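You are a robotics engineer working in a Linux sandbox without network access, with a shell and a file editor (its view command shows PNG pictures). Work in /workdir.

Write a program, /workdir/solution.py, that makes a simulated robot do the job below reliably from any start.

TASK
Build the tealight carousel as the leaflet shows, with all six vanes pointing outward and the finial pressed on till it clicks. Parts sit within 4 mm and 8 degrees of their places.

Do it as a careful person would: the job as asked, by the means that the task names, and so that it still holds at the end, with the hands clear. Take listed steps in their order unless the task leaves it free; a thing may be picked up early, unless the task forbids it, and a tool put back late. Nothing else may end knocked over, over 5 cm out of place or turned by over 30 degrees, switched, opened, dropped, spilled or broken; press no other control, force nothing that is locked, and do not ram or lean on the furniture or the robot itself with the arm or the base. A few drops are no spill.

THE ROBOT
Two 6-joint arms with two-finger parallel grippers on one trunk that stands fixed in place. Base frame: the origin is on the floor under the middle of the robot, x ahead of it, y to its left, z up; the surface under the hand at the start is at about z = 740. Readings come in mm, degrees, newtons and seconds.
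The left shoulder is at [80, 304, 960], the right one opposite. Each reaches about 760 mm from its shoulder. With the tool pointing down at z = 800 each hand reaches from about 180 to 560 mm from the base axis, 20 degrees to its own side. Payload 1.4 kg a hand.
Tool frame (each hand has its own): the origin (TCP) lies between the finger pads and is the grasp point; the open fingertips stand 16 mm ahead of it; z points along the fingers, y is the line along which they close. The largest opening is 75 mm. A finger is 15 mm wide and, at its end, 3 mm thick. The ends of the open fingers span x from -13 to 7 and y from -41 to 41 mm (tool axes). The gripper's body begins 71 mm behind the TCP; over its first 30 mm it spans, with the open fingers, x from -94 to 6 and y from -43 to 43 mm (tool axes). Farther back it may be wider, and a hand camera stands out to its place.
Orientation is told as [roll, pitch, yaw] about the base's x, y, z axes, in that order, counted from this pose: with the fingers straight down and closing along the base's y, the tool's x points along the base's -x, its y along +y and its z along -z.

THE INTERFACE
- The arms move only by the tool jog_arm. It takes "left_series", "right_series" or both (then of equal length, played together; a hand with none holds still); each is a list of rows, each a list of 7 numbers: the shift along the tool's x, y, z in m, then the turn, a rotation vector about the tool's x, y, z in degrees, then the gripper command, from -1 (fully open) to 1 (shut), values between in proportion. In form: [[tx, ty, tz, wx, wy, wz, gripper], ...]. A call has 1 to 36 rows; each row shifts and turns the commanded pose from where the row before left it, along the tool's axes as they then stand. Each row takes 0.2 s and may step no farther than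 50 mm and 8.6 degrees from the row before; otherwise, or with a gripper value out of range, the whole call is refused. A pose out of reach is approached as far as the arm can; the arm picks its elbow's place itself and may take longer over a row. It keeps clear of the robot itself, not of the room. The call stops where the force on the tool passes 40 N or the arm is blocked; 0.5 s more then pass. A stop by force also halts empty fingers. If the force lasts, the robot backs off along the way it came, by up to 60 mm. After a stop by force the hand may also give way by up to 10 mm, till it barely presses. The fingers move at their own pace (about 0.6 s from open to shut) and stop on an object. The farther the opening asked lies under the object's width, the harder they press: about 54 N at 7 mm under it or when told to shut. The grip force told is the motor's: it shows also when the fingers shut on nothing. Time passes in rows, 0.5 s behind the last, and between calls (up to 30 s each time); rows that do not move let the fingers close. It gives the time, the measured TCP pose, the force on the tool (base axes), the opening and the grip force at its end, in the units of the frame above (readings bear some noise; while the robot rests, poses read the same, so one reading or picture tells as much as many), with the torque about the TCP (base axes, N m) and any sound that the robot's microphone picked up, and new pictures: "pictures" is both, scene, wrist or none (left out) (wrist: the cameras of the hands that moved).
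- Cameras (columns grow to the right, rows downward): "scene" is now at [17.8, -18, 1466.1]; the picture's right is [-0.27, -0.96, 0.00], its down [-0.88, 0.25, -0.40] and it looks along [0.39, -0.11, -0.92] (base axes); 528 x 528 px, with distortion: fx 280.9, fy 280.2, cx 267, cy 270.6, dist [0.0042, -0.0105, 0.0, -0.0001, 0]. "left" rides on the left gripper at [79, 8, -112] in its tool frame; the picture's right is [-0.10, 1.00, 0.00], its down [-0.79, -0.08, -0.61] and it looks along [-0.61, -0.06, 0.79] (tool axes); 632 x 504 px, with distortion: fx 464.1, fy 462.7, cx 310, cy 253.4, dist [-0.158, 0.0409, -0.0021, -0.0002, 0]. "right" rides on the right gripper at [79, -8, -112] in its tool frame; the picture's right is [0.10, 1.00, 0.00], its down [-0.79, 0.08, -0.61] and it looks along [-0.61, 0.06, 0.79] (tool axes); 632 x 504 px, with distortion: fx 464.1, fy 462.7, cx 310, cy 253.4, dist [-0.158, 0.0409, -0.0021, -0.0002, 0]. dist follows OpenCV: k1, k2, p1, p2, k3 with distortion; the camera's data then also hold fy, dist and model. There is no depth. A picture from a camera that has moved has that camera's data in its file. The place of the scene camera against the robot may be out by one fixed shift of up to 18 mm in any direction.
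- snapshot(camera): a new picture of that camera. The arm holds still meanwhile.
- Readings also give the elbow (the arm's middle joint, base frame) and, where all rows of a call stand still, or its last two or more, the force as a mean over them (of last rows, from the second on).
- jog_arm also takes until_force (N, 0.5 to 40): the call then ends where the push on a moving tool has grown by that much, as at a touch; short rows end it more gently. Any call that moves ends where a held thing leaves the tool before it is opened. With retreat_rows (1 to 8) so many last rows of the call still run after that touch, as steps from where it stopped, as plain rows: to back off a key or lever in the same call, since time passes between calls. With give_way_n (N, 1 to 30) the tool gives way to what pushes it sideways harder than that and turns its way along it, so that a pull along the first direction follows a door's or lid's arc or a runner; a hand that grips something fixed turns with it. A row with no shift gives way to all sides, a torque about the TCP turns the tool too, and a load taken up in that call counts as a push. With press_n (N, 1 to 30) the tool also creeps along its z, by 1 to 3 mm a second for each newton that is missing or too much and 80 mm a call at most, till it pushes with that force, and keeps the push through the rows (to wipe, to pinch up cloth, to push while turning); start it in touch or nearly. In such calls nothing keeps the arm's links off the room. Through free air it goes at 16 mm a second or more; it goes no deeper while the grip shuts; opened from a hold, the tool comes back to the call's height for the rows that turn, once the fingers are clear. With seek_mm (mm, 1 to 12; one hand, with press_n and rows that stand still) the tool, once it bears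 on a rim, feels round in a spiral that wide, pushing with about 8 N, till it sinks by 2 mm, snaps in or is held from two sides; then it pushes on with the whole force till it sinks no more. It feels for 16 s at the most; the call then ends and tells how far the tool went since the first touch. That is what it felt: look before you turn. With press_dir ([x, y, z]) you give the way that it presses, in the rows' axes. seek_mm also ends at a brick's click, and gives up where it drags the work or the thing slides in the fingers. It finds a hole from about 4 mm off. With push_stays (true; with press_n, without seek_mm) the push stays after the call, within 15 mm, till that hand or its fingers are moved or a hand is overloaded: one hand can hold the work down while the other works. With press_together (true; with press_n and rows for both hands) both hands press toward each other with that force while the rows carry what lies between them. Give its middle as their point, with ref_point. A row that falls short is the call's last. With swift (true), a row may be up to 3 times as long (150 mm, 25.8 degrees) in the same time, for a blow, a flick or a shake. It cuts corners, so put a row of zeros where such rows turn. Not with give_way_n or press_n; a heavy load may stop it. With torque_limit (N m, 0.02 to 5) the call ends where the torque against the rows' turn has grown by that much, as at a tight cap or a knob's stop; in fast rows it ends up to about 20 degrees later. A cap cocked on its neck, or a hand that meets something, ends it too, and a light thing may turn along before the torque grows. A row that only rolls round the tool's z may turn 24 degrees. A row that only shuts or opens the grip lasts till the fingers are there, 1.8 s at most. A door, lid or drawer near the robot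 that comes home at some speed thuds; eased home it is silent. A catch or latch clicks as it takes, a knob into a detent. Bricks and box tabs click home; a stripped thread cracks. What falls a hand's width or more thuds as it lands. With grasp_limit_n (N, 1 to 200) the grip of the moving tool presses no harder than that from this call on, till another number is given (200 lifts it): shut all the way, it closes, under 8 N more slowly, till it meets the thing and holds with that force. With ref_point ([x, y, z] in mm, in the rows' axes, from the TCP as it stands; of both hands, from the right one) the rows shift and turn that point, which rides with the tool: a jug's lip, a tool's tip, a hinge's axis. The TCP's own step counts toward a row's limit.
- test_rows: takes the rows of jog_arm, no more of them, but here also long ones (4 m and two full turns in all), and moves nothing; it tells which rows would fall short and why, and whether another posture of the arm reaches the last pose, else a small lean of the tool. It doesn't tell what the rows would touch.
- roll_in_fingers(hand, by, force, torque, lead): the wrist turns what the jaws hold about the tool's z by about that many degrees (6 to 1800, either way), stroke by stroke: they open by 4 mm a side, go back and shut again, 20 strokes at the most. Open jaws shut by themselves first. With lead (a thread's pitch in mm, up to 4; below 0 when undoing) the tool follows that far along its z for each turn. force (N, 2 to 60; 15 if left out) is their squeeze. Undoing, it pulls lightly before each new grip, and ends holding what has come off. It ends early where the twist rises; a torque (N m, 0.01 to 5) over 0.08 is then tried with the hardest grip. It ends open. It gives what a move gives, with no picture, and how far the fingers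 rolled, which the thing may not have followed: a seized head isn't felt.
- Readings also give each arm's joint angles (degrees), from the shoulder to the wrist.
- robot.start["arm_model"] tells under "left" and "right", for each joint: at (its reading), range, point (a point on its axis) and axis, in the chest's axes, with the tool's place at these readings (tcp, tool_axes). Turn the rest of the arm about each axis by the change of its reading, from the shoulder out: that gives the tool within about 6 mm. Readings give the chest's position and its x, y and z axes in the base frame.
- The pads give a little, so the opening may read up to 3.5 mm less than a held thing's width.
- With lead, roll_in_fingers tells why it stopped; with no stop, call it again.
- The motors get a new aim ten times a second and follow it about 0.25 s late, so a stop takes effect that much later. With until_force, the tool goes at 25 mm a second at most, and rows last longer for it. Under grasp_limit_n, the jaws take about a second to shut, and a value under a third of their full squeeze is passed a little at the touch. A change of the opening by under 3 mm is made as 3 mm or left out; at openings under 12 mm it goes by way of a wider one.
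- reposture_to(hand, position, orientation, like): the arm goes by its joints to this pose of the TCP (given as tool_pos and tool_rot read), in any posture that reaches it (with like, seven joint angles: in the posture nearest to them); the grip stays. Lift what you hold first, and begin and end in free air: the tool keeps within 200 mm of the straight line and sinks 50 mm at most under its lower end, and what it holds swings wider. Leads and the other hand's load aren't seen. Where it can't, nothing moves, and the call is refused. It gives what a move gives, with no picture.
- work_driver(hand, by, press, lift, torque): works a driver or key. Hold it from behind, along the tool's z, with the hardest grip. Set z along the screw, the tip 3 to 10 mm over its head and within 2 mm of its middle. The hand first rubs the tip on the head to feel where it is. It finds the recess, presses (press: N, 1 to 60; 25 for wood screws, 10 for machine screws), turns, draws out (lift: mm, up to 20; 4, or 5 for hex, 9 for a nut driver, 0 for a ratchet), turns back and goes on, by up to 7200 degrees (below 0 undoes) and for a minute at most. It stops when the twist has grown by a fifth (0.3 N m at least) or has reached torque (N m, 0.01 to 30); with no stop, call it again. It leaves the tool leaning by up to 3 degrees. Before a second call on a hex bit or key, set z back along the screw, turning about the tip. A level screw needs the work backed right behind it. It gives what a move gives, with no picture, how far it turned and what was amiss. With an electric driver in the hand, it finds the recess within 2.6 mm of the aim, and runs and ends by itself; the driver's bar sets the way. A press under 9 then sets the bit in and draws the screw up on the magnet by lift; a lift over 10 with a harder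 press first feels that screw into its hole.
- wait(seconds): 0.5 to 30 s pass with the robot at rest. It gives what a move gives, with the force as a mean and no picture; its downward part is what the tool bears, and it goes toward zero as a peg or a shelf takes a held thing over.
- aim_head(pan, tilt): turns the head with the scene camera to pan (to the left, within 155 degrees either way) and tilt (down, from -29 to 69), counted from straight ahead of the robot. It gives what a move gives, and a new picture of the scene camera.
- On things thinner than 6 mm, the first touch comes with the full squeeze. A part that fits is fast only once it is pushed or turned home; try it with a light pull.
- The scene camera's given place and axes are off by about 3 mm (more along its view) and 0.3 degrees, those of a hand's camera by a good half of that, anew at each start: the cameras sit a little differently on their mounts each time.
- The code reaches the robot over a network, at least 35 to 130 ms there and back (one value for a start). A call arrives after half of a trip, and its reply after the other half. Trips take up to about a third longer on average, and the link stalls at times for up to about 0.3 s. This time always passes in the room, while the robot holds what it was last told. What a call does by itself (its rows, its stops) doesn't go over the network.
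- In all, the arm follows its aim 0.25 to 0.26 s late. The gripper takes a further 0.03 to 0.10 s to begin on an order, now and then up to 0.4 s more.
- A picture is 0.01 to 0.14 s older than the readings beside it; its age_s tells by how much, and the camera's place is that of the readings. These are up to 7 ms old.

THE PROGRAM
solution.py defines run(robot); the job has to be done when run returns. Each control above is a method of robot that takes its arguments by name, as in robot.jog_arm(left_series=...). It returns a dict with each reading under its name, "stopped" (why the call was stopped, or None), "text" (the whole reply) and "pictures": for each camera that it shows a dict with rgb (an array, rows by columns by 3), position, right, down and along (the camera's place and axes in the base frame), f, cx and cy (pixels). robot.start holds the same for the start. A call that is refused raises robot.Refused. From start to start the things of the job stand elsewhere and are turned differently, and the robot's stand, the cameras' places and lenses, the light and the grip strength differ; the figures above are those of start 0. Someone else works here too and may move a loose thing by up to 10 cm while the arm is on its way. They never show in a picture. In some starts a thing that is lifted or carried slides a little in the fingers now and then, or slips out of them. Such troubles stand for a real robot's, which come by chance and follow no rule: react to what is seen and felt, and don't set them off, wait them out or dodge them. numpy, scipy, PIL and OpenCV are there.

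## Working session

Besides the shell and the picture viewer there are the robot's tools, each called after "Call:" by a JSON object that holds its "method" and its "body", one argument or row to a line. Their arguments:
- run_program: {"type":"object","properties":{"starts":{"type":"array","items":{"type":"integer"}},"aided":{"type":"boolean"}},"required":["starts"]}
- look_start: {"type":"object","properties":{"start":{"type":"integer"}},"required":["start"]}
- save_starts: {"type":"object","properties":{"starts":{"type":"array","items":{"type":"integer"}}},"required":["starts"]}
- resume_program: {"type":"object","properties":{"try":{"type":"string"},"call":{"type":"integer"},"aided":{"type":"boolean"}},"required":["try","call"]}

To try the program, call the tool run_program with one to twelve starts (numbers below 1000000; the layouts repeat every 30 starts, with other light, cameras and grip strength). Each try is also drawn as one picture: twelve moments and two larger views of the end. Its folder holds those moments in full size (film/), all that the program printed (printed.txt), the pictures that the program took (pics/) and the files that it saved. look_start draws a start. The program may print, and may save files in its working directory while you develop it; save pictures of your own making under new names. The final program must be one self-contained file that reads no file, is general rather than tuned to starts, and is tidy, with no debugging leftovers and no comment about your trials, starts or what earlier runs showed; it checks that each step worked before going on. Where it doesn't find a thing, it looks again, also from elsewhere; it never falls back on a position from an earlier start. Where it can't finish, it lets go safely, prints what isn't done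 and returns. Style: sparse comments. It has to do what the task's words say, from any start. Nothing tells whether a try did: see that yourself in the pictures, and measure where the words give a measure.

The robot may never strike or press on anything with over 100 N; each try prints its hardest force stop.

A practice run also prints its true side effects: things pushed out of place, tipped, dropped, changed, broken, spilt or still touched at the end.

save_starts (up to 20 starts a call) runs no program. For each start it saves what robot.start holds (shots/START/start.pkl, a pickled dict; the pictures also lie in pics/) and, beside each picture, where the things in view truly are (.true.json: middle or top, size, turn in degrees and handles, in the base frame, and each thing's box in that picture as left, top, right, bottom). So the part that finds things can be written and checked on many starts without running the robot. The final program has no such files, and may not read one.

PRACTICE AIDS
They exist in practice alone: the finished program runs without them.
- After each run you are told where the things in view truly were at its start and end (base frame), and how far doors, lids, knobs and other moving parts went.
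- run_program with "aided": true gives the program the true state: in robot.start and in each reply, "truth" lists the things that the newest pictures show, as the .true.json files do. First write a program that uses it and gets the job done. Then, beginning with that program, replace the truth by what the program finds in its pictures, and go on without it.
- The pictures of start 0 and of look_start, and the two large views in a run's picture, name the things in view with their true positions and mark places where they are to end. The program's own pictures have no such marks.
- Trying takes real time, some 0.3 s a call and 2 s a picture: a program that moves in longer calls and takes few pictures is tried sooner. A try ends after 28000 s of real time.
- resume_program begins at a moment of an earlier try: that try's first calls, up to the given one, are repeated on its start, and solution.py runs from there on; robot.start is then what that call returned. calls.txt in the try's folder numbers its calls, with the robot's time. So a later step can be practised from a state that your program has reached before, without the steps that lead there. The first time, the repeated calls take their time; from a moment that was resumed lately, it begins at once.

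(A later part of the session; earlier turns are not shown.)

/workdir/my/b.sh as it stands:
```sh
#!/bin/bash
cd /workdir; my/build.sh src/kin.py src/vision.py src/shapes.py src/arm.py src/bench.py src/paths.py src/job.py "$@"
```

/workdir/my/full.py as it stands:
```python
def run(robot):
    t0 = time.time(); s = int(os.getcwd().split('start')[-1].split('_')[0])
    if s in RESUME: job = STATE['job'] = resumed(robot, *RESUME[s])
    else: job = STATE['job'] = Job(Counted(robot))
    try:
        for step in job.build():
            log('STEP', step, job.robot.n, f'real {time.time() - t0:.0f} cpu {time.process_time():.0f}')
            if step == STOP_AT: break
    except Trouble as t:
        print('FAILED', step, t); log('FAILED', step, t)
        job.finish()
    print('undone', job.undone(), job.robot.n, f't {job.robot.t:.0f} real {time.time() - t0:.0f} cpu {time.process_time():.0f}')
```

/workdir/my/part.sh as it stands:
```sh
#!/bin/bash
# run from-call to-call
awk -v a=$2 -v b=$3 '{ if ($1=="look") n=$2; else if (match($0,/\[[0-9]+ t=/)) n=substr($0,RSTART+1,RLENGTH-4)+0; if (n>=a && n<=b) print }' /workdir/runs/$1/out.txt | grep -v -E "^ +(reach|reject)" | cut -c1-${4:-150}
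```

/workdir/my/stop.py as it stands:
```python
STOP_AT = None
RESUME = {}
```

```bash
cd /workdir && cat my/t3.py my/dev.py && cat src/arm.py && ls runs | tail -20
```

```text
exec(open('/workdir/my/dev.py').read()); harness()
for run,n in [('028_start20',17),('028_start50',22),('028_start50',168),('028_start50',176),('028_start50',187),('027_start13',177),('027_start13',196),('027_start13',200),('028_start19',609)]:
    job,k=load_look(run,n); b=job.bench; arm=job.arms[1]; T=arm.pose; t0=time.time(); L=arm.held and arm.held.local
    fit=b.look(**k); print(run,n,np.round(b.sighting(fit,arm),2),deg6(twist(inv(T)@fit.poses[arm])),arm.held and (np.round(fit.match(arm.held),2),deg6(twist(arm.held.local@inv(L)))),f'{time.time()-t0:.1f}s')
job=job_from(pickle.load(open(W+'runs/028_start4/state_178.pkl','rb'))); b=job.bench; part=b.all(POST)[1]
c=job.choose_grasp(part,Seat(POST,b.all(BASE)[0],shift(0,-80,8),[14])); print(Room(b,c[1]).route(c[1].joints_for(GRIPS[POST].before(part.pose@c[2]))))
print([len(k.sparse[np.linalg.norm(k.sparse,axis=1)<25]) for k in KINDS])
import sys,pickle,json,glob,os,time
W='/workdir/'
for f in ['kin','vision','shapes','arm','bench','paths','job']:
    if os.path.exists(W+f'src/{f}.py'): exec(open(W+f'src/{f}.py').read())
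np.set_printoptions(precision=2,suppress=True,linewidth=200)
def loadpic(path):
    d=json.load(open(path[:-4]+'.json')); d['rgb']=cv2.imread(path)[:,:,::-1].copy(); return Picture(d)
def overlay(fit,view,scale=2,crop=None,flip=False,gain=1.0,names=None):
    pic=view[0]
    im=np.clip(pic.rgb[:,:,::-1].astype(float)*gain,0,255).astype(np.uint8)
    if crop is None: crop=(0,0,pic.width,pic.height)
    x0,y0,x1,y1=[int(c) for c in crop]; x0=max(x0,0); y0=max(y0,0)
    im=cv2.resize(im[y0:y1,x0:x1],None,fx=scale,fy=scale,interpolation=cv2.INTER_CUBIC)
    for n in (fit.shapes if names is None else names):
        p=fit.samples(view,n)
        if not len(p): continue
        uv,nr,_=fit.imaged(view,n,p); off,w=pic.find_edges(uv,nr,p[:,6:],1.5)
        for (u,v),o,ww in zip(uv,off,w):
            col=(0,255,0) if abs(o)<0.8 and ww>0.25 else (255,0,255)
            cv2.circle(im,(int(((u-x0+0.5)*scale-0.5)*16),int(((v-y0+0.5)*scale-0.5)*16)),12 if scale>1.5 else 6,col,-1,cv2.LINE_AA,4)
    return im[::-1,::-1].copy() if flip else im
def tile(ims,cols):
    h=max(i.shape[0] for i in ims); w=max(i.shape[1] for i in ims)
    S=np.zeros((h*((len(ims)+cols-1)//cols),w*cols,3),np.uint8)
    for k,i in enumerate(ims): S[k//cols*h:k//cols*h+i.shape[0],k%cols*w:k%cols*w+i.shape[1]]=i
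    return S
def crop(path,box,scale,gain=1,flip=True):
    im=cv2.imread(path)[box[1]:box[3],box[0]:box[2]]
    im=np.clip(255*(im/255.)**(1/gain),0,255).astype(np.uint8)
    im=cv2.resize(im,None,fx=scale,fy=scale,interpolation=cv2.INTER_CUBIC)
    return im[::-1,::-1].copy() if flip else im
def fit_dims(make,dims,fits,name_pred,keys=None,rounds=4,reach=2.5,verbose=True):
    """joint fit of shape dimensions; fits: list of Fit; bodies whose name passes name_pred use make(dims)"""
    dims=dict(dims); keys=keys or list(dims)
    for rnd in range(rounds):
        base=make(dims); vars_=[make({**dims,k:dims[k]+0.02}) for k in keys]
        HH=np.eye(len(keys))*0.05; gg=np.zeros(len(keys))
        for f in fits:
            for n in f.shapes:
                if name_pred(n): f.shapes[n]=base
            f.solve((reach,reach))
            idx=f.indexed(); m=6*len(idx); H=np.zeros((m+len(keys),)*2); g=np.zeros(m+len(keys))
            for v in f.views:
                for n in f.shapes:
                    mk=f.samples(v,n); pts,tans=mk[:,:3],mk[:,3:6]
                    if len(pts)<4: continue
                    uv,nr,_=f.imaged(v,n,mk); off,w=v[0].find_edges(uv,nr,mk[:,6:],reach)
                    miss,J,_=f.edge_rows(v,n,mk,uv+off[:,None]*nr,nr,idx)
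                    D=np.zeros((len(pts),len(keys)))
                    if name_pred(n):
                        eye=apply(inv(f.poses[n]),f.camera(v)[:3,3])
                        from scipy.spatial import cKDTree
                        for j,s in enumerate(vars_):
                            E_=s.edges(eye); P,T_=E_[:,:3],E_[:,3:6]
                            _,i=cKDTree(np.c_[P,3*T_]).query(np.c_[pts,3*tans])
                            dd=P[i]-pts; tu=tans/np.linalg.norm(tans,axis=1)[:,None]; dd-=tu*(dd*tu).sum(1)[:,None]
                            dd[np.linalg.norm(dd,axis=1)>0.05]=0
                            D[:,j]=((f.imaged(v,n,np.c_[pts+dd,tans])[0]-uv)*nr).sum(1)/0.02
                    J=np.c_[J,D]; w=w/(1+(miss/(0.35*reach))**2)**2
                    H+=J.T@(J*w[:,None]); g+=J.T@(miss*w)
            for t in f.ties:
                miss,J=f.tie_rows(t,idx); H[:m,:m]+=J.T@J; g[:m]+=J.T@miss
            A=np.linalg.inv(H[:m,:m]); B=H[m:,:m]
            HH+=H[m:,m:]-B@A@B.T; gg+=g[m:]-B@A@g[:m]
        d=np.linalg.solve(HH,gg); sd=np.sqrt(np.diag(np.linalg.inv(HH)))
        for k,x in zip(keys,d): dims[k]+=float(np.clip(x,-1,1))
    if verbose: print(' '.join(f'{k}={dims[k]:.2f}({s:.2f})' for k,s in zip(keys,sd)))
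    return dims
_logs={}
def getlog(run):
    if run not in _logs: _logs[run]=pickle.load(open(W+f'runs/{run}/log.pkl','rb'))
    return _logs[run]
def logged(run,k):
    L=getlog(run); e=L[k]; r=e[-1]; side=e[1]
    pic=Picture(r['pictures'][side]); T=read_pose(r,side); return pic,T,inv(T)@pic.read,r[side+'_opening']
def rectify(pic,cam,T,xs,zs,res=8):
    """view of the vertical plane through the axis of T, facing the camera"""
    eye=apply(inv(T),cam[:3,3]); u=unit([-eye[1],eye[0],0])
    X,Z=np.meshgrid(np.arange(xs[0],xs[1],1/res),np.arange(zs[1],zs[0],-1/res))
    P=X[...,None]*u+Z[...,None]*np.array([0,0,1.]); uv,_=pic.project(apply(inv(cam)@T,P))
    im=cv2.remap(pic.rgb[:,:,::-1].copy(),uv[...,0].astype(np.float32),uv[...,1].astype(np.float32),cv2.INTER_CUBIC)
    for z in range(int(np.ceil(zs[0]/10))*10,int(zs[1]),10):
        y=int((zs[1]-z)*res); cv2.line(im,(0,y),(14,y),(255,255,0),1); cv2.putText(im,str(z),(14,y+4),0,0.4,(255,255,0),1)
    for x in range(int(np.ceil(xs[0]/5))*5,int(xs[1]),5):
        c=int((x-xs[0])*res); cv2.line(im,(c,0),(c,10 if x else 25),(255,255,0),1)
    return im
def harness():
    global overlay
    ov=overlay; cwd=os.getcwd(); os.chdir('/tmp'); exec(open(W+'my/harness.py').read(),globals()); os.chdir(cwd); overlay=ov; Bench.look=_look
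def load_look(run,n):
    st=pickle.load(open(W+f'runs/{run}/look_{n}.pkl','rb')); job=job_from(st); pics={}
    for side,d in st['pictures'].items():
        p=Picture.__new__(Picture); vars(p).update(d); p.rgb=cv2.imdecode(d['png'],1); p.soft=cv2.GaussianBlur(p.rgb.astype(np.float32),(0,0),0.7); p.gradients=p.paints=None
        pics[job.arms[side=='right']]=p
    return job,dict(arms=list(pics),pictures=pics,unsure=[job.bench.parts[k] for k in st['unsure']],focus=[job.bench.parts[k] for k in st.get('focus',[])])
def around(fit,view,pt,half):
    uv=view[0].project(apply(inv(fit.camera(view)),np.array([pt])))[0][0]; return (uv[0]-half,uv[1]-half,uv[0]+half,uv[1]+half)
# How far the command has to lead each joint, rising and falling, before the joint follows.
LEAD_UP = np.array([0.42, 1.15, 0.62, 0.9, 0.7, 0.85])
LEAD_DOWN = np.array([0.42, 1.6, 1.1, 0.9, 0.7, 0.85])
# Millimetres that a degree of each joint is worth at the hand.
LEVER = np.array([7.0, 7.0, 6.0, 4.5, 4.0, 3.0])
STIFFNESS = np.array([80, 80, 80, 10, 10, 10])  # N m per radian
WIDE_OPEN = 75.0


class Trouble(Exception):
    pass


def lead(way):
    return (LEAD_UP - LEAD_DOWN) / 2 + way * (LEAD_UP + LEAD_DOWN) / 2


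class Arm:
    """One arm: its readings, the command that it trails, and how far off its camera has found the readings."""

    def __init__(self, robot, side):
        self.robot, self.side = robot, side
        self.chain = Chain(robot.start, side)
        self.aim = self.chain.ik(self.chain.home)
        self.grip = -1.0
        self.held = self.partner = None
        self.snapped, self.way = False, np.ones(6)
        self.error, self.seen_at = np.eye(4), None
        self.take(robot.start)
        self.calibrate(Picture(robot.start["pictures"][side]))

    def take(self, reply):
        self.reply = reply
        self.read = read_pose(reply, self.side)
        self.q = self.chain.ik(self.read)
        self.opening = float(reply[self.side + "_opening"])
        self.force = np.array(reply[self.side + "_wrist_force"], float)

    def calibrate(self, picture):
        """Places the camera on the hand by the outline of the fingers."""
        self.mount = inv(self.read) @ picture.read
        fit = Fit()
        fit.add("hand", np.eye(4), hand_shape(self.opening, self.side))
        fit.shapes["hand"].balls = np.zeros((0, 4))
        fit.add("camera", self.mount, spread=(1.6, 1.6, 1.6, 0.17, 0.17, 0.17))
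        fit.view(picture, "camera", np.eye(4))
        self.calibrated = fit.search().solve().match("hand")[0] > 0.65
        if self.calibrated:
            self.mount = fit.poses["camera"]

    @property
    def pose(self):
        return self.read @ self.error

    @property
    def eye(self):
        return apply(self.pose, self.mount[:3, 3])

    def doubt(self):
        moved = 100 if self.seen_at is None else np.abs(self.q - self.seen_at).max()
        return [min(0.6 + 0.15 * moved, 5)] * 3 + [min(0.2 + 0.05 * moved, 3 if self.seen_at is None else 1.6)] * 3

    def joints_for(self, T):
        return self.chain.ik(T @ inv(self.error))

    def load(self):
        """Points of the held part in the tool frame."""
        return None if self.held is None else apply(self.held.local, self.held.kind.sparse)

    def balls(self, q, opening=None, load=None):
        """Centres and radii of balls that fill forearm, hand and load, for each posture."""
        T, joints = self.chain.frames(q)
        T = T @ self.error
        own = hand_balls(self.opening if opening is None else opening)
        if load is not None:
            own = np.vstack([own, np.c_[load, np.ones(len(load))]])
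        along = np.linspace(0, 1, 6)[:, None]
        links = np.concatenate([joints[:, 1:2] + along * (joints[:, 2:3] - joints[:, 1:2]), joints[:, 3:]], 1)
        centres = own[:, :3] @ T[:, :3, :3].transpose(0, 2, 1) + T[:, None, :3, 3]
        return np.concatenate([links, centres], 1), np.r_[np.full(7, 46.0), own[:, 3]]

    def send(self, aims, **options):
        """Commands a series of postures, one to a row."""
        rows = []
        for aim in np.clip(aims, self.chain.low + 0.5, self.chain.high - 0.5):
            step = twist(inv(self.chain.fk(self.aim)) @ self.chain.fk(aim))
            count = int(max(np.linalg.norm(step[:3]) / 44, np.linalg.norm(step[3:]) / 0.135)) + 1
            stations = self.chain.fk(np.linspace(self.aim, aim, count + 1))
            steps = [twist(inv(a) @ b) for a, b in zip(stations, stations[1:])]
            rows += [[*map(float, s[:3] / 1000), *map(float, np.degrees(s[3:])), self.grip] for s in steps]
            self.aim = np.array(aim)
        for first in range(0, len(rows), 36):
            reply = self.robot.jog_arm(**{self.side + "_series": rows[first:first + 36]}, **options)
            for arm in (self, self.partner):
                arm.take(reply)
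            self.snapped |= "heard" in reply["text"] and ("snap" in reply["text"] or "click" in reply["text"])
            if reply["stopped"] or "out of reach" in reply["text"]:
                self.aim = self.q + lead(0)
                raise Trouble(f"the {self.side} arm was stopped: {reply['stopped'] or 'out of reach'}")
            if self.held and not self.holds(self.held):
                raise Trouble(f"the {self.held.kind.name} has left the fingers")

    def holds(self, part):
        return self.opening > GRIPS[part.kind].width - 5.5

    def leading(self, path, pace):
        """Aims along a path of postures at so many mm a row, each joint led by its friction."""
        aims = []
        for a, b in zip(path, path[1:]):
            length = np.linalg.norm((b - a) * LEVER)
            way = np.clip((b - a) / 0.3, -1, 1)
            if not aims:
                aims.append(a + lead(0.7 * way))
            count = int(length / pace + (1 if length < 2 * pace else 2))
            share = np.arange(1, count + 1) / count
            share = share if count < 4 else share - 0.12 * np.sin(2 * np.pi * share)
            aims += [a + s * (b - a) + lead(way) for s in share]
        return aims

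    def rest_at(self, aims, goal):
        """Plays the aims, then takes the lead off so that the joints don't creep on."""
        self.send(aims + [aims[-1], goal + lead(0)])

    def follow(self, path, pace=30.0, free=True):
        path = np.vstack([self.q, path])
        self.rest_at(self.leading(path, pace), path[-1])
        if free:
            self.resync(0.7 * (np.abs(path[-1] - path[-2]) > 1.5))

    def resync(self, trust):
        """Corrects the tracked command by where the joints have come to rest in free air."""
        ahead = self.aim - self.q
        ahead += trust * (lead(0) - ahead)
        self.aim = self.q + np.clip(ahead, -LEAD_DOWN - 0.15, LEAD_UP + 0.15)

    def line(self, T, pace=12.0, free=True):
        """Moves the hand straight to a pose."""
        start = self.pose
        step = np.r_[T[:3, 3] - start[:3, 3], rotvec(start[:3, :3].T @ T[:3, :3])]
        count = int(np.linalg.norm(step[:3]) / 25) + 1
        poses = [pose(start[:3, :3] @ rot(s * step[3:]), start[:3, 3] + s * step[:3]) for s in np.arange(1, count + 1) / count]
        self.follow(self.joints_for(np.array(poses)), pace, free)

    def approach(self, T, back, point=(0, 0, 0), again=False):
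        """Backs off and ramps slowly to a pose; all joints slide, so each stops a repeatable way behind its aim."""
        goal, top = self.joints_for(np.array([T, back]))
        if self.chain.margin(goal) < -2:
            raise Trouble(f"the {self.side} arm can't reach so far")
        ways = self.way[None] if again else 1 - 2 * (np.arange(64)[:, None] >> np.arange(6) & 1)
        ways = np.where((goal - top) * ways > (-0.8 if again else -0.4), ways, -ways)
        starts = goal - ways * np.maximum((goal - top) * ways, 1.0)
        strays = (self.chain.fk(starts) @ self.error @ np.r_[point, 1])[:, :3] - apply(back, point)
        best = np.argmin(np.linalg.norm(strays, axis=1) - strays[:, 2])
        start, self.way = starts[best], ways[best]
        top = np.where((goal - top) * self.way < 0.4, goal, top)
        aims = self.leading([self.q, top], 10) + [start + lead(-self.way)] * 2
        aims += [q + lead(self.way) for q in (*np.linspace(start, top, 3), *np.linspace(top, goal, 9)[1:])]
        self.rest_at(aims, goal)

    def reach(self, T, back, tolerance, point=(0, 0, 0), tries=4):
        """Brings a point of the hand to its place, approaching afresh until it is near enough; tells if the way is free."""
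        for attempt in range(tries):
            self.approach(T, back, point, attempt > 0)
            miss = apply(T, point) - apply(self.pose, point)
            self.note('reach', miss)
            if attempt and miss[2] < -4.5:
                return False
            self.resync(0.6 if attempt else 0.9)
            if np.linalg.norm(miss) < tolerance:
                break
        return True

    def press(self, point, forces):
        """Pushes straight down with a point of the hand, harder and harder until something snaps home."""
        start = self.q.copy()
        for force in forces:
            heights = (self.chain.fk(self.q + np.r_[np.zeros((1, 6)), 0.01 * np.eye(6)]) @ np.r_[point, 1])[:, 2]
            levers = (heights[1:] - heights[0]) / math.radians(0.01) / 1000
            aim = start + lead(0) - np.degrees(force * levers / STIFFNESS)
            self.send([*np.linspace(self.aim, aim, 4)[1:], aim, aim])
            self.note('press', force, self.force, self.q - start)
            if self.snapped:
                break
        self.send(np.linspace(self.aim, start + lead(0), 5)[1:])
        return self.snapped

    def note(self, *args):
        pass

    def fingers(self, opening, **options):
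        self.grip = float(np.clip(1 - 2 * opening / WIDE_OPEN, -1, 1))
        self.send([self.aim] * 2, **options)

    def picture(self):
        reply = self.robot.snapshot(camera=self.side)
        return Picture(reply["pictures"][self.side])
018_start50
018_start7
019_start7
020_start7
021_start50
022_start50
023_start50
024_start50
025_start50
026_start7
027_start13
027_start19
027_start20
027_start24
028_start19
028_start20
028_start4
028_start50
028_start80
028_start9
```

```bash
cd /workdir && cat src/shapes.py src/paths.py
```

```text
SLAB, RING_TOP = 22.0, 28.2
RINGS = [(x, y) for x in (66, -66) for y in (-56, 56)]
POST_SPAN, POST_LENGTH, TENON = 80.0, 168.0, 14.0
HOLE_FLOOR, SHOULDER, PIN_TOP = 8.0, 192.5, 238.0
BEAM_HEIGHT = POST_LENGTH - TENON
HUB_HEIGHT, SOCKET_RADIUS, SOCKET_TOP = 36.0, 36.0, 16.0


def base_shape():
    s = Shape(2.0)
    s.box((-95, 95), (-100, 100), (0, SLAB), WALNUT, "high side")
    for at in RINGS:
        s.circle(19.5, RING_TOP, at, DARKER)
        s.circle(22.5, RING_TOP, at, LIGHTER)
        for k in range(12):
            bar = rectangle((19.9, 21.7), (-5.6, 5.6), 0, 30 * k) + [*at, 0]
            s.prism(bar + [0, 0, SLAB], bar + [0, 0, RING_TOP - 0.3], BRASS, "")
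    s.circle(3.25, SLAB, cue=DARKER)
    for y in (-POST_SPAN, POST_SPAN):
        s.circle(4.2, SLAB, (0, y), DARKER)
    return s


def tealight_shape():
    s = Shape(1.0)
    s.turned([(19, 0), (19, 13)], rims=(0,))
    s.turned([(19, 13), (19, 16)], WHITE, flanks=False)
    s.circle(18.7, 16, cue=LIGHTER)
    return s


def turntable_shape():
    s = Shape()
    s.turned([(2, 0), (3, 1.5), (3, 21.8)])
    s.turned([(46, 21.8), (46, 27)], WHITE, (0, 1))
    s.turned([(4.4, 27), (4.4, SHOULDER)], BEECH, (1,))
    s.turned([(2.85, SHOULDER), (2.85, PIN_TOP - 2), (1.85, PIN_TOP)], BRASS, (2,))
    for k in range(3):
        at = (rz(120 * k) @ [30, 0, 0])[:2]
        s.turned([(11.7, 33.7), (6.3, 47)], FIR, (0,), at)
        s.turned([(9.6, 47), (4, 62)], FIR, at=at)
        s.turned([(6.3, 62), (0.2, 78.4)], FIR, at=at)
    return s


def post_shape():
    s = Shape(1.0)
    body = [(8, TENON), (8, 29.5), (5.65, 34), (7.2, 40), (5.8, 46), (6.5, 58), (7.4, 71), (7.6, 84)]
    s.turned(body + [(r, POST_LENGTH - z) for r, z in body[-2::-1]], RED, (0, 14), cue=REDDER)
    tenon = [(3, 0), (4, 1.5), (4, TENON)]
    s.turned(tenon, rims=(0,))
    s.turned([(r, POST_LENGTH - z) for r, z in tenon[::-1]], rims=(2,))
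    return s


def beam_shape():
    s = Shape(2.0)
    s.box((-13, 13), (-96, 96), (0, 12), WALNUT)
    s.circle(5.2, 12, cue=DARKER)
    for y in (-POST_SPAN, POST_SPAN):
        s.circle(4.3, 12, (0, y), DARKER)
    return s


def hub_shape():
    s = Shape(1.0)
    s.turned([(11, 0), (11, HUB_HEIGHT)], WALNUT, (1,))
    s.circle(3.1, HUB_HEIGHT, cue=DARKER)
    for turn in range(0, 360, 60):
        s.box((SOCKET_RADIUS - 9, SOCKET_RADIUS + 9), (-9, 9), (0, SOCKET_TOP), WALNUT, turn=turn)
        s.outline(rectangle((SOCKET_RADIUS - 4.2, SOCKET_RADIUS + 4.2), (-4.2, 4.2), SOCKET_TOP, turn), DARKER)
        s.box((8, SOCKET_RADIUS - 8), (-5, 5), (2, 12.5), WALNUT, "high", turn)
    return s


def vane_shape():
    s = Shape(1.0)
    s.box((-6.6, 6.6), (-6.5, 6.5), (0, 18.2), BEECH)
    s.box((-4, 4), (-4, 4), (-14, 0), edges="side")
    s.prism(rectangle((-3, 3), (-3, 3), -15.6), rectangle((-4, 4), (-4, 4), -14), edges="low")
    half = [(5, 4.4), (66.1, 25.75), (75.85, 17.05)]
    rim = [(u, -w) for u, w in half] + [(79, 0)] + half[::-1]
    blade = pose(ry(0.6) @ rx(28.3), (0, 0, 10.7))
    s.prism(*[apply(blade, [(u, w, z) for u, w in rim]) for z in (-1.3, 1.3)], BEECH, "low high")
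    return s


def finial_shape():
    s = Shape(0.8)
    s.turned([(8.7, 0), (8.7, 12), (10, 16.4), (8, 23), (0.3, 31.5)], RED, (0,), cue=REDDER)
    return s


def hand_shape(opening, side):
    """Fingers and gripper body in the tool frame, with the edges that the hand's own camera sees."""
    s = Shape(1.0)
    levels = [(16.2, 6.6, -5, 2.3), (1.2, 7.4, -18.3, 4.1), (-12.3, 8.1, -26.8, 5.8), (-46.8, 10, -48.6, 18), (-63.9, 10.9, -59.5, 18.5)]
    for sign in (-1, 1):
        slices = np.array([[(x, sign * (opening / 2 + y), z) for x, y in ((front, 0), (back, 0), (back, thick), (front, thick))]
                           for z, back, front, thick in levels])
        s.solid(np.vstack(slices[:3]))
        s.solid(np.vstack(slices[2:]))
        for a, b in (((0, 0), (0, 1)), ((0, 0), (1, 0)), ((1, 0), (2, 0)), ((0, 2), (2, 2)), ((2, 2), (3, 2))):
            s.line(slices[a], slices[b])
        if (sign > 0) == (side == "right"):
            s.line(slices[4, 1], slices[4, 2])
        else:
            s.line((10, sign * (opening / 2 - 23), -65.5), (10, sign * (opening / 2 - 2), -65.5))
    s.box((-94, 10), (-opening / 2 - 22, opening / 2 + 22), (-76, -65.6), edges="")
    s.box((-94, 8), (-45, 45), (-100, -71), edges="")
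    s.box((-79, -9), (-35, 35), (-200, -100), edges="")
    return s


def hand_balls(opening):
    """Balls (centre, radius) that fill the hand and its camera."""
    balls = [(79, 0, -112, 30), (45, 0, -118, 12), (15, 0, -125, 14), (-44, 0, -125, 40)]
    for z, thick in ((14, 2.5), (9, 3.2), (3, 4), (-4, 5), (-12, 6), (-22, 9.5), (-34, 14), (-48, 18)):
        back, front = 7 - thick / 2, thick / 2 - 7 + 0.68 * (z - 16)
        for x in np.linspace(front, back, int((back - front) / (thick + 2)) + 2):
            balls += [(x, sign * (opening + thick) / 2, z, thick / 2 + 0.5) for sign in (-1, 1)]
    wide = max(35, opening / 2 + 10)
    balls += [(x, y, -77, 13) for x in np.linspace(-84, 0, 7) for y in np.linspace(-wide, wide, 7)]
    return np.array(balls, float)


def cup_shape(radius, bore):
    s = Shape(1.0)
    s.turned([(radius, -3), (radius, 13.9)], BEECH, (0, 1))
    s.circle(bore, 13.9, cue=DARKER)
    return s


def stand_shape():
    s = Shape(1.0)
    s.box((-12.1, 12.1), (-12.1, 12.1), (-18, 0), BEECH)
    s.outline(rectangle((-4.25, 4.25), (-4.25, 4.25), 0), DARKER)
    return s


def risers_shape():
    s = Shape(1.0)
    for y in (-50, 50):
        s.box((-25, 25), (y - 5, y + 5), (-10, 0), BEECH)
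    return s


def holder_kind(shape):
    return Kind("holder", shape, [BEECH], 0, 0)


class Kind:
    """A sort of part: its shape, its symmetry about the upright, its slack in its seat, and how it stands at first."""

    def __init__(self, name, shape, paints, count, period, slack=None, lift=0.0, holder=None, droop=0.0, sway=0.3):
        self.name, self.shape, self.count, self.period, self.slack = name, shape, count, period, slack
        self.holder, self.sway = holder, sway
        self.standing = pose(ry(droop), (0, 0, lift))
        self.skin = shape.skin
        self.sparse = self.skin[np.unique(np.round(self.skin / 9), axis=0, return_index=True)[1]]
        self.paint = paints[0]
        self.probes = {paint: self.paint_probes(paint) for paint in paints}

    def paint_probes(self, paint, count=70):
        """Points just inside the solids of one paint, and points beside them."""
        random = np.random.default_rng(0)
        own = np.array([p == paint for p in self.shape.paints])
        near = self.skin[np.abs(self.shape.distances(self.skin)[own].min(0)) < 0.5]
        pts = near[random.integers(len(near), size=3000)]
        inside, beside = pts + random.normal(0, 1, pts.shape), pts + random.normal(0, 6, pts.shape)
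        aside = cKDTree(near[:, :2]).query(beside[:, :2])[0]
        return inside[self.shape.distances(inside)[own].min(0) < -0.5][:count], beside[(aside > 4) & (aside < 10)][:count]


BASE = Kind("base", base_shape(), [WALNUT, BRASS], 1, 180, sway=0.1)
TURNTABLE = Kind("turntable", turntable_shape(), [WHITE, FIR], 1, 120, (0.3, 0.3, 0.3, 2.2, 2.2, 15), 3,
                 holder_kind(cup_shape(18, 3.1)), sway=1.2)
HUB = Kind("hub", hub_shape(), [WALNUT], 1, 60, (0.3, 0.3, 1, 0.8, 0.8, 12))
BEAM = Kind("beam", beam_shape(), [WALNUT], 1, 180, (6, 6, 1, 0.6, 2, 3), 10, holder_kind(risers_shape()))
POST = Kind("post", post_shape(), [RED], 2, 0, (0.5, 0.5, 1, 2.2, 2.2, 1), 3, holder_kind(cup_shape(14, 4.2)), sway=1.0)
TEALIGHT = Kind("tealight", tealight_shape(), [WHITE], 4, 0, (1, 1, 1.8, 1.8, 1.8, 1))
VANE = Kind("vane", vane_shape(), [BEECH], 6, 360, (0.5, 0.5, 1.8, 2, 4, 3), 18, holder_kind(stand_shape()), droop=2.6, sway=0.8)
FINIAL = Kind("finial", finial_shape(), [RED], 1, 0, (0.4, 0.4, 1.8, 1.5, 1.5, 1))
KINDS = [BASE, TURNTABLE, HUB, BEAM, POST, TEALIGHT, VANE, FINIAL]
FRAME = (TURNTABLE, POST, BEAM, HUB)
MISTAKEN_FOR = {FINIAL: POST}
TRAVEL_GAPS = np.array([30, 18, 14])  # to the parts, the room and the other arm
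ARM_GAP = 38.0  # kept between the two arms on top of any other gap


class Room:
    """The free space of one arm among the parts, the bench and the other arm."""

    def __init__(self, bench, arm, ignore=(), alone=False, ahead=()):
        """Ahead are postures that the other arm is about to take."""
        self.arm, self.bench = arm, bench
        skins = [apply(T, shape.skin) for T, shape in bench.solids(but=(arm.held, *ignore))]
        self.tree = cKDTree(np.vstack(skins + [np.zeros(3)]), leafsize=32, balanced_tree=False)
        centres, radii = arm.partner.balls(np.array([arm.partner.q, *ahead]))
        self.others = None if alone else (centres.reshape(-1, 3), np.tile(radii, len(centres)))

    def gaps(self, q, opening=None, load=None):
        """For each posture, the least gaps to the parts, to the room and to the other arm."""
        centres, radii = self.arm.balls(q, opening, load)
        hands, joints = self.arm.chain.frames(q)
        parts = self.tree.query(centres, distance_upper_bound=85)[0] - radii
        room = np.minimum(self.bench.headroom(centres), np.linalg.norm(centres - joints[:, :1], axis=2) - 62) - radii
        camera = trunk_gap((hands @ self.arm.mount)[:, :3, 3]) - 50
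        other = np.full(len(centres), np.inf) if self.others is None else self.apart(centres, radii)
        return np.c_[parts.min(1), np.minimum(room.min(1), camera), other]

    def clearance(self, q, opening=None, load=None):
        return self.gaps(q, opening, load).min(1)

    def apart(self, centres, radii):
        gaps = (cdist(centres.reshape(-1, 3), self.others[0]) - self.others[1]).min(1)
        return (gaps.reshape(len(centres), -1) - radii).min(1) - ARM_GAP

    def route(self, goal):
        """A path of postures to the goal that keeps clear of everything, or None."""
        arm, load = self.arm, self.arm.load()
        ends = np.array([arm.q, goal])
        spare = self.gaps(ends, load=load)
        if spare[1].min() < 0:
            return None

        def free(q):
            away = cdist(q * LEVER, ends * LEVER)
            needed = (spare - 2 + away[..., None] * [0.22, 0.1, 0.1]).min(1)
            return (self.gaps(q, load=load) >= np.minimum(needed, TRAVEL_GAPS)).all(1)

        def between(a, b):
            q = np.linspace(a, b, int(np.linalg.norm((b - a) * LEVER) / 14) + 3)
            return free(q[1::4]).all() and free(q).all()

        if between(*ends):
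            return [goal]
        random = np.random.default_rng(0)
        for spread in (1, 2, 3):
            nodes = arm.chain.fk(ends[0] + np.clip(random.uniform(-0.4, 1.4, (500, 1)), 0, 1) * (ends[1] - ends[0]))
            nodes[:, :3, 3] += (random.normal(0, 35, (500, 3)) + [0, 0, 50]) * spread * random.uniform(0.2, 1.3, (500, 1))
            nodes[:, :3, :3] = Rotation.from_rotvec(random.normal(0, 0.08 * spread, (500, 3))).as_matrix() @ nodes[:, :3, :3]
            ways_out = [shift(z=up) @ T @ shift(z=-back) for T in arm.chain.fk(ends) for up in (0, 50, 110) for back in (20, 60)]
            nodes = arm.chain.ik(np.concatenate([ways_out, nodes]))
            nodes = nodes[arm.chain.margin(nodes) > 3]
            nodes = np.vstack([ends, nodes[free(nodes)][:70]])
            costs = cdist(nodes * LEVER, nodes * LEVER) + 60
            costs[0, 1] = costs[1, 0] = 0
            known = set()
            for _ in range(250):
                before = dijkstra(costs, indices=1, return_predecessors=True)[1]
                if before[0] < 0:
                    break
                path = [0]
                while path[-1] != 1:
                    path.append(before[path[-1]])
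                for a, b in zip(path, path[1:]):
                    if (a, b) not in known and not between(nodes[a], nodes[b]):
                        costs[a, b] = costs[b, a] = 0
                        break
                    known.add((a, b))
                else:
                    return nodes[path[1:]]
        return None

    def viewpoint(self, points, beside=None, distances=(220, 270, 340, 420)):
        """A posture from which the camera sees the points and the base, if need be from another side than the eye beside."""
        arm, focus = self.arm, points.mean(0)
        poses, costs = [], []
        for bearing, dip in itertools.product(range(-180, 180, 10), (12, 20, 28, 36, 46, 58)):
            sight = rz(bearing) @ ry(dip) @ [1, 0, 0]
            apart = 1 if beside is None else np.linalg.norm(np.cross(sight, unit(focus - beside)))
            for distance, above in itertools.product(distances, (-5, 4, 14)):
                hand = pointing(bearing, 52 - dip + above)
                hand[:3, 3] = focus - distance * sight - apply(hand, arm.mount[:3, 3])
                poses.append(hand)
                costs.append(distance / 10 + 70 * (1 - apart) + abs(dip - 28) / 4)
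        poses = np.array(poses)
        q, cameras = arm.joints_for(poses), poses @ arm.mount
        costs = np.array(costs) - 0.4 * np.minimum(arm.chain.margin(q), 15) + 0.05 * np.abs(q[:, 5])
        for wanted, weight in [(points, 80)] + [(apply(base.pose, base.kind.sparse[::20]), 20) for base in self.bench.all(BASE)]:
            x, y, z = np.moveaxis((wanted - cameras[:, None, :3, 3]) @ cameras[:, :3, :3], -1, 0)
            costs += weight * np.mean((np.abs(x) > 0.66 * z) | (np.abs(y + 0.1 * z) > 0.44 * z), axis=1)
        order = [k for k in np.argsort(costs) if arm.chain.margin(q[k]) > 4][:240]
        best, least = None, np.inf
        for k in np.array(order, int)[(self.gaps(q[order], WIDE_OPEN) > TRAVEL_GAPS + 5).all(1)] if order else []:
            if costs[k] < least:
                cost = costs[k] + 60 * np.mean(self.bench.hidden(arm, poses[k], points))
                if cost < least:
                    best, least = q[k], cost
        return best
```

```bash
cd /workdir && cat src/vision.py | sed -n 150,399p
```

```text
    def rays(self, uv):
        K = np.array([[self.focal[0], 0, self.centre[0]], [0, self.focal[1], self.centre[1]], [0, 0, 1]])
        xy = cv2.undistortPointsIter(np.asarray(uv, float).reshape(-1, 1, 2), K, self.dist, None, None, (3, 20, 1e-6))
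        return np.c_[xy.reshape(-1, 2), np.ones(len(xy))]

    def paint_shares(self):
        """How likely each pixel shows each paint, judged against the mat's colour."""
        if self.paints is None:
            red, green, blue = np.log(self.soft + 8).transpose(2, 0, 1)
            tones = np.dstack([red - green, blue - green, green])
            greenish = (np.abs(green - (red + blue) / 2 - 0.135) < 0.06) & (np.abs(red - blue - 0.09) < 0.26)
            tones -= np.median(tones[greenish], axis=0) if greenish.mean() > 0.02 else [-0.1, -0.14, np.median(green)]
            likely = np.array([np.exp(-0.5 * (((tones - mean) / width) ** 2).sum(-1)) for mean, width in np.float32(PAINTS)])
            self.paints = likely / (likely.sum(0) + 0.003)
        return self.paints

    def silhouette(self, T, shape, paint=None):
        """The pixels that a shape, or its solids of one paint, cover; T takes it into the camera frame."""
        mask = np.zeros((self.height, self.width), np.uint8)
        for corners, own in zip(shape.corners, shape.paints):
            pts = apply(T, corners)
            if paint in (None, own) and pts[:, 2].min() > 5:
                pts[:, :2] = np.clip(pts[:, :2], -1.1 * pts[:, 2:], 1.1 * pts[:, 2:])
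                cv2.fillConvexPoly(mask, cv2.convexHull(np.int32(self.project(pts)[0].round())), 1)
        return mask

    def edge_strength(self, uv, normals, cues):
        """How much more the colour changes across than along the given edges, from 0 to 1."""
        if self.gradients is None:
            tone = cv2.GaussianBlur(np.log(self.soft + 25), (0, 0), 0.7)
            self.gradients = cv2.Sobel(tone, -1, 1, 0, scale=1 / 8), cv2.Sobel(tone, -1, 0, 1, scale=1 / 8)
        uv = uv.astype(np.float32)
        gx, gy = (cv2.remap(g, uv[..., 0], uv[..., 1], cv2.INTER_LINEAR) for g in self.gradients)
        nx, ny = (normals[:, k, None].astype(np.float32) for k in (0, 1))
        across, along = gx * nx + gy * ny, gx * ny - gy * nx
        net = np.maximum(np.sqrt((across ** 2).sum(-1)) - 1.5 * np.sqrt((along ** 2).sum(-1)) - 0.004, 0)
        return net / (net + 0.03) * ((across * cues.astype(np.float32)).sum(-1) >= 0)

    def find_edges(self, uv, normals, cues, reach):
        """Offset along the normal to the likeliest edge at each point, and its weight."""
        half = int(math.ceil(reach)) + 2
        steps = np.arange(-half, half + 0.1, 0.5)
        tangents = normals[:, ::-1] * [1, -1]
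        profile = 0
        for side in (-1.5, 0, 1.5):
            grid = ((uv + side * tangents)[:, None] + steps[None, :, None] * normals[:, None]).astype(np.float32)
            profile = profile + cv2.remap(self.soft, grid[..., 0], grid[..., 1], cv2.INTER_CUBIC, borderMode=cv2.BORDER_REPLICATE) / 3
        change = profile[:, 2:] - profile[:, :-2]
        slope = np.linalg.norm(change, axis=2)
        ratio = (change / (profile[:, 1:-1] + 25))[:, 1:-1]
        contrast = np.linalg.norm(ratio, axis=2) * ((ratio * cues[:, None]).sum(2) >= 0)
        a, b, c = slope[:, :-2], slope[:, 1:-1], slope[:, 2:]
        offset = steps[2:-2] + 0.25 * (a - c) / np.minimum(a - 2 * b + c, -1e-6) * ((b > a) & (b >= c))
        weight = np.clip((contrast - 0.012) / (contrast + 0.03), 0, 1) * ((b > a) & (b >= c) & (b > 2.2) & (np.abs(offset) <= reach))
        best = np.argmax(weight * np.exp(-(offset / (0.9 * reach)) ** 2), axis=1)
        rows = np.arange(len(uv))
        return offset[rows, best], weight[rows, best]


class Fit:
    """Poses of hands and parts, adjusted together until their edges match the pictures."""

    def __init__(self):
        self.poses, self.free, self.shapes, self.blockers = {}, [], {}, []
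        self.views, self.ties, self.muted = [], [], []
        self.scores, self.evidence, self.grounds = {}, {}, {}

    def add(self, name, T, shape=None, spread=None, parent=None, rest=None):
        """A body; with spread (mm x3, degrees x3, its own axes) it may move that far from its rest against its parent."""
        self.poses[name] = T.copy()
        if shape is not None:
            self.shapes[name] = shape
        if spread is not None:
            if rest is None:
                rest = T if parent is None else inv(self.poses[parent]) @ T
            self.free.append(name)
            self.tie(name, parent, rest, spread)

    def tie(self, name, parent, rest, spread, point=np.eye(4)):
        """Keeps a frame that is fixed to a body near to its rest against the parent."""
        self.ties.append((name, parent, inv(rest), 1 / np.r_[spread[:3], np.radians(spread[3:])], point))

    def block(self, name, shape, swell=1.0):
        self.blockers.append((name, shape, swell))

    def view(self, picture, carrier, mount):
        self.views.append((picture, carrier, mount))

    def camera(self, view):
        return self.poses[view[1]] @ view[2]

    def samples(self, view, name, spacing=3.0):
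        """The visible edge points of a body, thinned out to an even spacing in the picture."""
        eye, T = self.camera(view)[:3, 3], self.poses[name]
        marks = self.shapes[name].edges(apply(inv(T), eye))
        uv, normals, ok = self.imaged(view, name, marks)
        keep = np.nonzero(ok)[0]
        for other, shape, swell in [(n, s, -0.12 if n == name else 0.3) for n, s in self.shapes.items()] + self.blockers:
            if len(keep):
                back = inv(self.poses[other])
                keep = keep[~shape.hides(apply(back, eye), apply(back @ T, marks[keep, :3]), swell)]
        cells = np.floor(uv[keep] / spacing) @ [2, 4000] + (np.abs(normals[keep, 0]) > 0.7)
        return marks[keep[np.unique(cells, return_index=True)[1]]]

    def imaged(self, view, name, marks):
        T = inv(self.camera(view)) @ self.poses[name]
        uv, ok = view[0].project(apply(T, marks[:, :3]))
        along = view[0].project(apply(T, marks[:, :3] + 0.1 * marks[:, 3:6]))[0] - uv
        size = np.linalg.norm(along, axis=1)
        return uv, along[:, ::-1] * [1, -1] / np.maximum(size, 1e-9)[:, None], ok & (size > 0.02)

    def indexed(self):
        return {name: 6 * k for k, name in enumerate(self.free)}

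    def prior(self):
        index = self.indexed()
        H, g = np.zeros((6 * len(index),) * 2), np.zeros(6 * len(index))
        for tie in self.ties:
            miss, J = self.tie_rows(tie, index)
            H += J.T @ J
            g += J.T @ miss
        return H, g

    def step(self, delta):
        for name, k in self.indexed().items():
            self.poses[name] = nudged(self.poses[name], delta[k:k + 6])

    def search(self, names=None, views=None):
        """Coarse match: patches of edges vote over their shifts, and the poses that suit them best are taken."""
        index = self.indexed()
        H, g = self.prior()
        views = self.views if views is None else views
        names = self.shapes if names is None else names
        H += sum(known for (k, name), known in self.evidence.items() if name not in names or self.views[k] not in views)
        cover = np.linalg.inv(H)
        patches = []
        for view in views:
            for name in names:
                marks = self.samples(view, name, 4.0)
                if len(marks) < 8 or (view, name) in self.muted:
                    continue
                marks = marks[::1 + len(marks) // 320]
                uv, normals, _ = self.imaged(view, name, marks)
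                size = np.clip(np.ptp(uv, axis=0).max() / 3.5, 30, 80)
                cells = np.floor((uv - uv.min(0)) / size) @ [1, 100]
                for cell in np.unique(cells):
                    own = cells == cell
                    middle = np.tile(marks[own].mean(0), (2, 1))
                    J = self.edge_rows(view, name, middle, np.zeros((2, 2)), np.eye(2), index)[1]
                    reach = int(np.clip(2.8 * np.sqrt(np.diag(J @ cover @ J.T).max()), 4, 48))
                    span = np.arange(-reach, reach + 1.0)
                    shifts = np.stack(np.meshgrid(span, span), -1).reshape(-1, 1, 2)
                    votes = view[0].edge_strength(uv[own] + shifts, normals[own], marks[own, 6:]).sum(1)
                    patches.append((J, reach, votes.reshape(len(span), -1).astype(np.float32)))
        if not patches:
            return self
        root = np.linalg.cholesky(cover)
        axes = root @ np.linalg.svd(np.vstack([p[0] for p in patches]) @ root, full_matrices=False)[2].T[:, :18]
        random = np.random.default_rng(0)
        best = np.zeros((1, axes.shape[1]))
        gain = np.sqrt(np.mean([np.sum((J @ axes) ** 2, axis=0) for J, _, _ in patches], axis=0))
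        for blur in (None, 4, 3, 2, 2, 1, 1, 0, 0):
            jitter = 1.0 if blur is None else np.minimum((blur + 0.8) / np.maximum(gain, 1e-6), 0.5)
            count = 6000 if blur is None else 1800
            tries = np.vstack([best, best[random.integers(len(best), size=count)] + jitter * random.normal(size=(count, len(gain)))])
            score = -0.25 * (tries ** 2).sum(1)
            for J, reach, votes in patches:
                if blur != 0:
                    width = 4 if blur is None else blur
                    votes = cv2.GaussianBlur(cv2.dilate(votes, np.ones((width + 1 | 1,) * 2, np.uint8)), (0, 0), 0.5 * width)
                at = (tries @ (J @ axes).T + reach).astype(np.float32)
                score += cv2.remap(votes, at[None, :, 0], at[None, :, 1], cv2.INTER_LINEAR)[0]
            best = tries[np.argsort(-score)[:200 if blur is None or blur > 2 else 60]]
        self.step(axes @ best[0])
        return self

    def solve(self, reaches=(3, 2.5, 2, 1.5), names=None):
        """Fine match of the named bodies' edges, each within so many pixels; bodies that don't match lose their say."""
        index = self.indexed()
        for turn, reach in enumerate(reaches):
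            if turn % 2 == 0:
                sets = [(k, name, self.samples(view, name)) for k, view in enumerate(self.views)
                        for name in self.shapes if (names is None or name in names) and (view, name) not in self.muted]
                sets = [s for s in sets if len(s[2]) > 3]
            found = []
            for k, name, marks in sets:
                uv, normals, _ = self.imaged(self.views[k], name, marks)
                offset, weight = self.views[k][0].find_edges(uv, normals, marks[:, 6:], reach)
                share = np.mean((np.abs(offset) < 1.2) & (weight > 0.25))
                found.append((uv + offset[:, None] * normals, normals, weight, np.clip(5 * share - 1.5, 0, 1) if reach <= 2 else 1))
            for _ in range(2):
                H, g = self.prior()
                self.scores, self.evidence, self.grounds = {}, {}, {}
                for (k, name, marks), (goal, normals, weight, say) in zip(sets, found):
                    miss, J, slope = self.edge_rows(self.views[k], name, marks, goal, normals, index)
                    w = say * weight / (1 + (miss / (0.4 * reach)) ** 2) ** 2 / max(1.0, 0.4 * reach) ** 2
                    self.evidence[k, name] = J.T @ (J * w[:, None])
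                    H += self.evidence[k, name]
                    g += J.T @ (miss * w)
                    hit = (np.abs(miss) < 0.8) & (weight > 0.25)
                    self.scores[k, name] = int(hit.sum()), len(miss)
                    self.grounds[k, name] = np.array([slope[hit].T @ slope[hit], slope.T @ slope])
                self.step(np.linalg.solve(H, g))
        return self

    def edge_rows(self, view, name, marks, goal, normals, index):
        picture, carrier, mount = view
        T = inv(self.camera(view)) @ self.poses[name]
        seen = apply(T, marks[:, :3])
        uv = picture.project(seen)[0]
        grad = np.stack([((picture.project(seen + 0.01 * e)[0] - uv) * normals).sum(1) * 100 for e in np.eye(3)], 1)
        J = np.zeros((len(marks), 6 * len(index)))
        if name in index:
            own = grad @ T[:3, :3]
            J[:, index[name]:index[name] + 6] += np.c_[own, np.cross(marks[:, :3], own)]
        if carrier in index:
            own = grad @ mount[:3, :3].T
            J[:, index[carrier]:index[carrier] + 6] -= np.c_[own, np.cross(apply(mount, seen), own)]
        return ((goal - uv) * normals).sum(1), J, grad @ T[:3, :3] / np.linalg.norm(grad, axis=1, keepdims=True)

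    def tie_rows(self, tie, index):
        name, parent, back, weight, point = tie
        relative = (self.poses[name] if parent is None else inv(self.poses[parent]) @ self.poses[name]) @ point
        error = back @ relative
        J = np.zeros((6, 6 * len(index)))
        own = np.eye(6)
        own[:3, :3] = error[:3, :3]
        if name in index:
            J[:, index[name]:index[name] + 6] = own @ adjoint(inv(point))
        if parent in index:
            J[:, index[parent]:index[parent] + 6] = -own @ adjoint(inv(relative))
        return -twist(error) * weight, J * weight[:, None]

    def match(self, name):
        """The share of a body's visible edge points that were found, and their number."""
        hits, count = np.sum([(0, 0)] + [s for (k, n), s in self.scores.items() if n == name], axis=0)
        return hits / max(count, 1), count

    def merit(self):
        return sum(hits - 0.3 * count for hits, count in self.scores.values())

    def firmness(self, name):
        """The share of found edge points among those that pin a body down, in its worst direction."""
        hits, every = np.sum([np.array([np.eye(3)] * 2)] + [g for (k, n), g in self.grounds.items() if n == name], axis=0)
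        return np.linalg.eigvals(np.linalg.solve(every, hits)).real.min()


def adjoint(T):
    R, (x, y, z) = T[:3, :3], T[:3, 3]
    return np.block([[R, np.array([[0, -z, y], [z, 0, -x], [-y, x, 0]]) @ R], [np.zeros((3, 3)), R]])
```

```bash
cd /workdir && my/b.sh my/harness.py my/stop.py my/full.py; wc -l solution.py; my/part.sh 028_start50 150 205 220 | head -70
```

```text
2213 solution.py
  look 150 r 737/793 d=0.8mm,0.1° l 736/828 d=0.1mm,0.0° 0.6s
 END off [ 0.44 -0.87  0.34] tilt [ 0.62 -0.55] yaw -40.0 (np.float64(0.8604651162790697), np.int64(172)) beam [ 537. -436.] -90.0 hub [461.  19.] -80.0 turn [431. 154.] -90.0 [150 t=391]
STEP turntable 150 real 344 cpu 87
 GRASP turntable right 40.0 60.71 [150 t=391]
  look 154 r 224/262 d=7.9mm,1.5° 0.2s
  look 156 r 223/255 d=0.7mm,0.2° 0.2s
  look 161 r 218/231 d=0.7mm,0.2° 0.2s
    opening 7.9 [ 0.27 -1.53  0.31] 
  look 164 r 0/0 d=0.0mm,0.0° held 0.61/148 [ 0.1 -0.1  1.1 -0.4 -0.5 -0.1] 0.4s
  look 168 r 10/154 d=15.5mm,1.5° l 735/852 d=1.4mm,0.4° held 0.68/556 [-1.3  0.   0.1 -0.8  0.8 -0.7] hub1:0.27/79 beam2:0.55/121 3.3s
    hover off [ 8.1   1.97 24.  ] tilt [-0.84  0.59] yaw 57.8 2 
  look 173 r 34/225 d=4.3mm,2.5° l 765/888 d=0.2mm,0.1° held 0.84/561 [-0.1 -0.  -0.1 -0.2 -0.5 -0.1] hub1:0.38/95 beam2:0.48/151 2.0s
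    poised 14 off [ 1.77  1.76 20.59] tilt [-0.09  0.75] yaw 57.3 [ 0  0 14] 
    tap [ 0.32 -1.13 -0.27] [1.7 1.8 2. ] 
  look 176 r 41/311 d=1.0mm,0.4° l 788/923 d=0.3mm,0.1° held 0.86/563 [-0.4  0.   0.1 -0.2 -0.7 -0.1] hub1:0.20/143 beam2:0.59/140 tealight5:0.00/29 2.2s
    seen 14 off [-1.66 -0.32 13.83] tilt [0.35 0.17] yaw 60.0 [ 0  0 14] 
  look 180 r 21/181 d=0.4mm,0.1° l 765/892 d=0.1mm,0.0° held 0.85/555 [-0.2  0.  -0.1 -0.  -0.1 -0.1] hub1:0.25/93 beam2:0.54/120 1.8s
    poised 14 off [ 0.04 -0.42 20.31] tilt [ 0.03 -0.2 ] yaw 59.9 [ 0  0 14] 
    tap [-0.4   0.76 -3.17] [-0.1 -0.8 -0.4] 
  look 183 r 22/298 d=0.4mm,0.1° l 815/927 d=0.1mm,0.0° held 0.87/562 [-0.   0.   0.1 -0.   0.  -0. ] hub1:0.17/138 beam2:0.52/134 tealight5:0.04/27 2.0s
    seen 14 off [-0.05  0.29 11.04] tilt [-0.15 -0.1 ] yaw 60.2 [ 0  0 14] 
    sink [0.54 0.54 1.93] [ 0.9  0.1 -0.7] 
    sink [0.13 0.47 0.13] [2.5 1.6 2.1] 
  look 187 r 72/437 d=0.5mm,0.7° l 872/1006 d=0.3mm,0.1° held 0.89/572 [-0.  -0.   0.  -0.3 -0.2 -0.3] hub1:0.31/175 beam2:0.55/152 tealight5:0.02/41 tealight16:0.49/146 2.3s
    sunk off [0.65 1.09 0.27] tilt [-0.14 -0.2 ] yaw 60.3 
  look 191 r 258/276 d=15.3mm,2.9° l 1254/1420 d=0.1mm,0.1° 2.2s
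 END off [ 0.19  0.1  -0.28] tilt [0.16 0.35] yaw 60.1 (np.float64(0.9411764705882353), np.int64(612)) beam [ 537. -436.] -90.0 hub [461.  19.] -80.0 turn [ 412. -177.] -150.0 [191 t=505]
STEP posts 191 real 457 cpu 106
 GRASP post right 15.0 59.17 [191 t=505]
  look 195 r 521/557 d=7.5mm,1.6° 0.4s
  look 197 r 416/455 d=1.4mm,0.2° 0.2s
  look 200 r 460/501 d=1.1mm,0.3° 0.2s
    opening 14.4 [-2.4   0.07 -0.97] 
  look 203 r 246/260 d=0.4mm,0.0° held 0.88/182 [-0.7 -0.   1.1 -0.4  0.3  0. ] 0.3s
```

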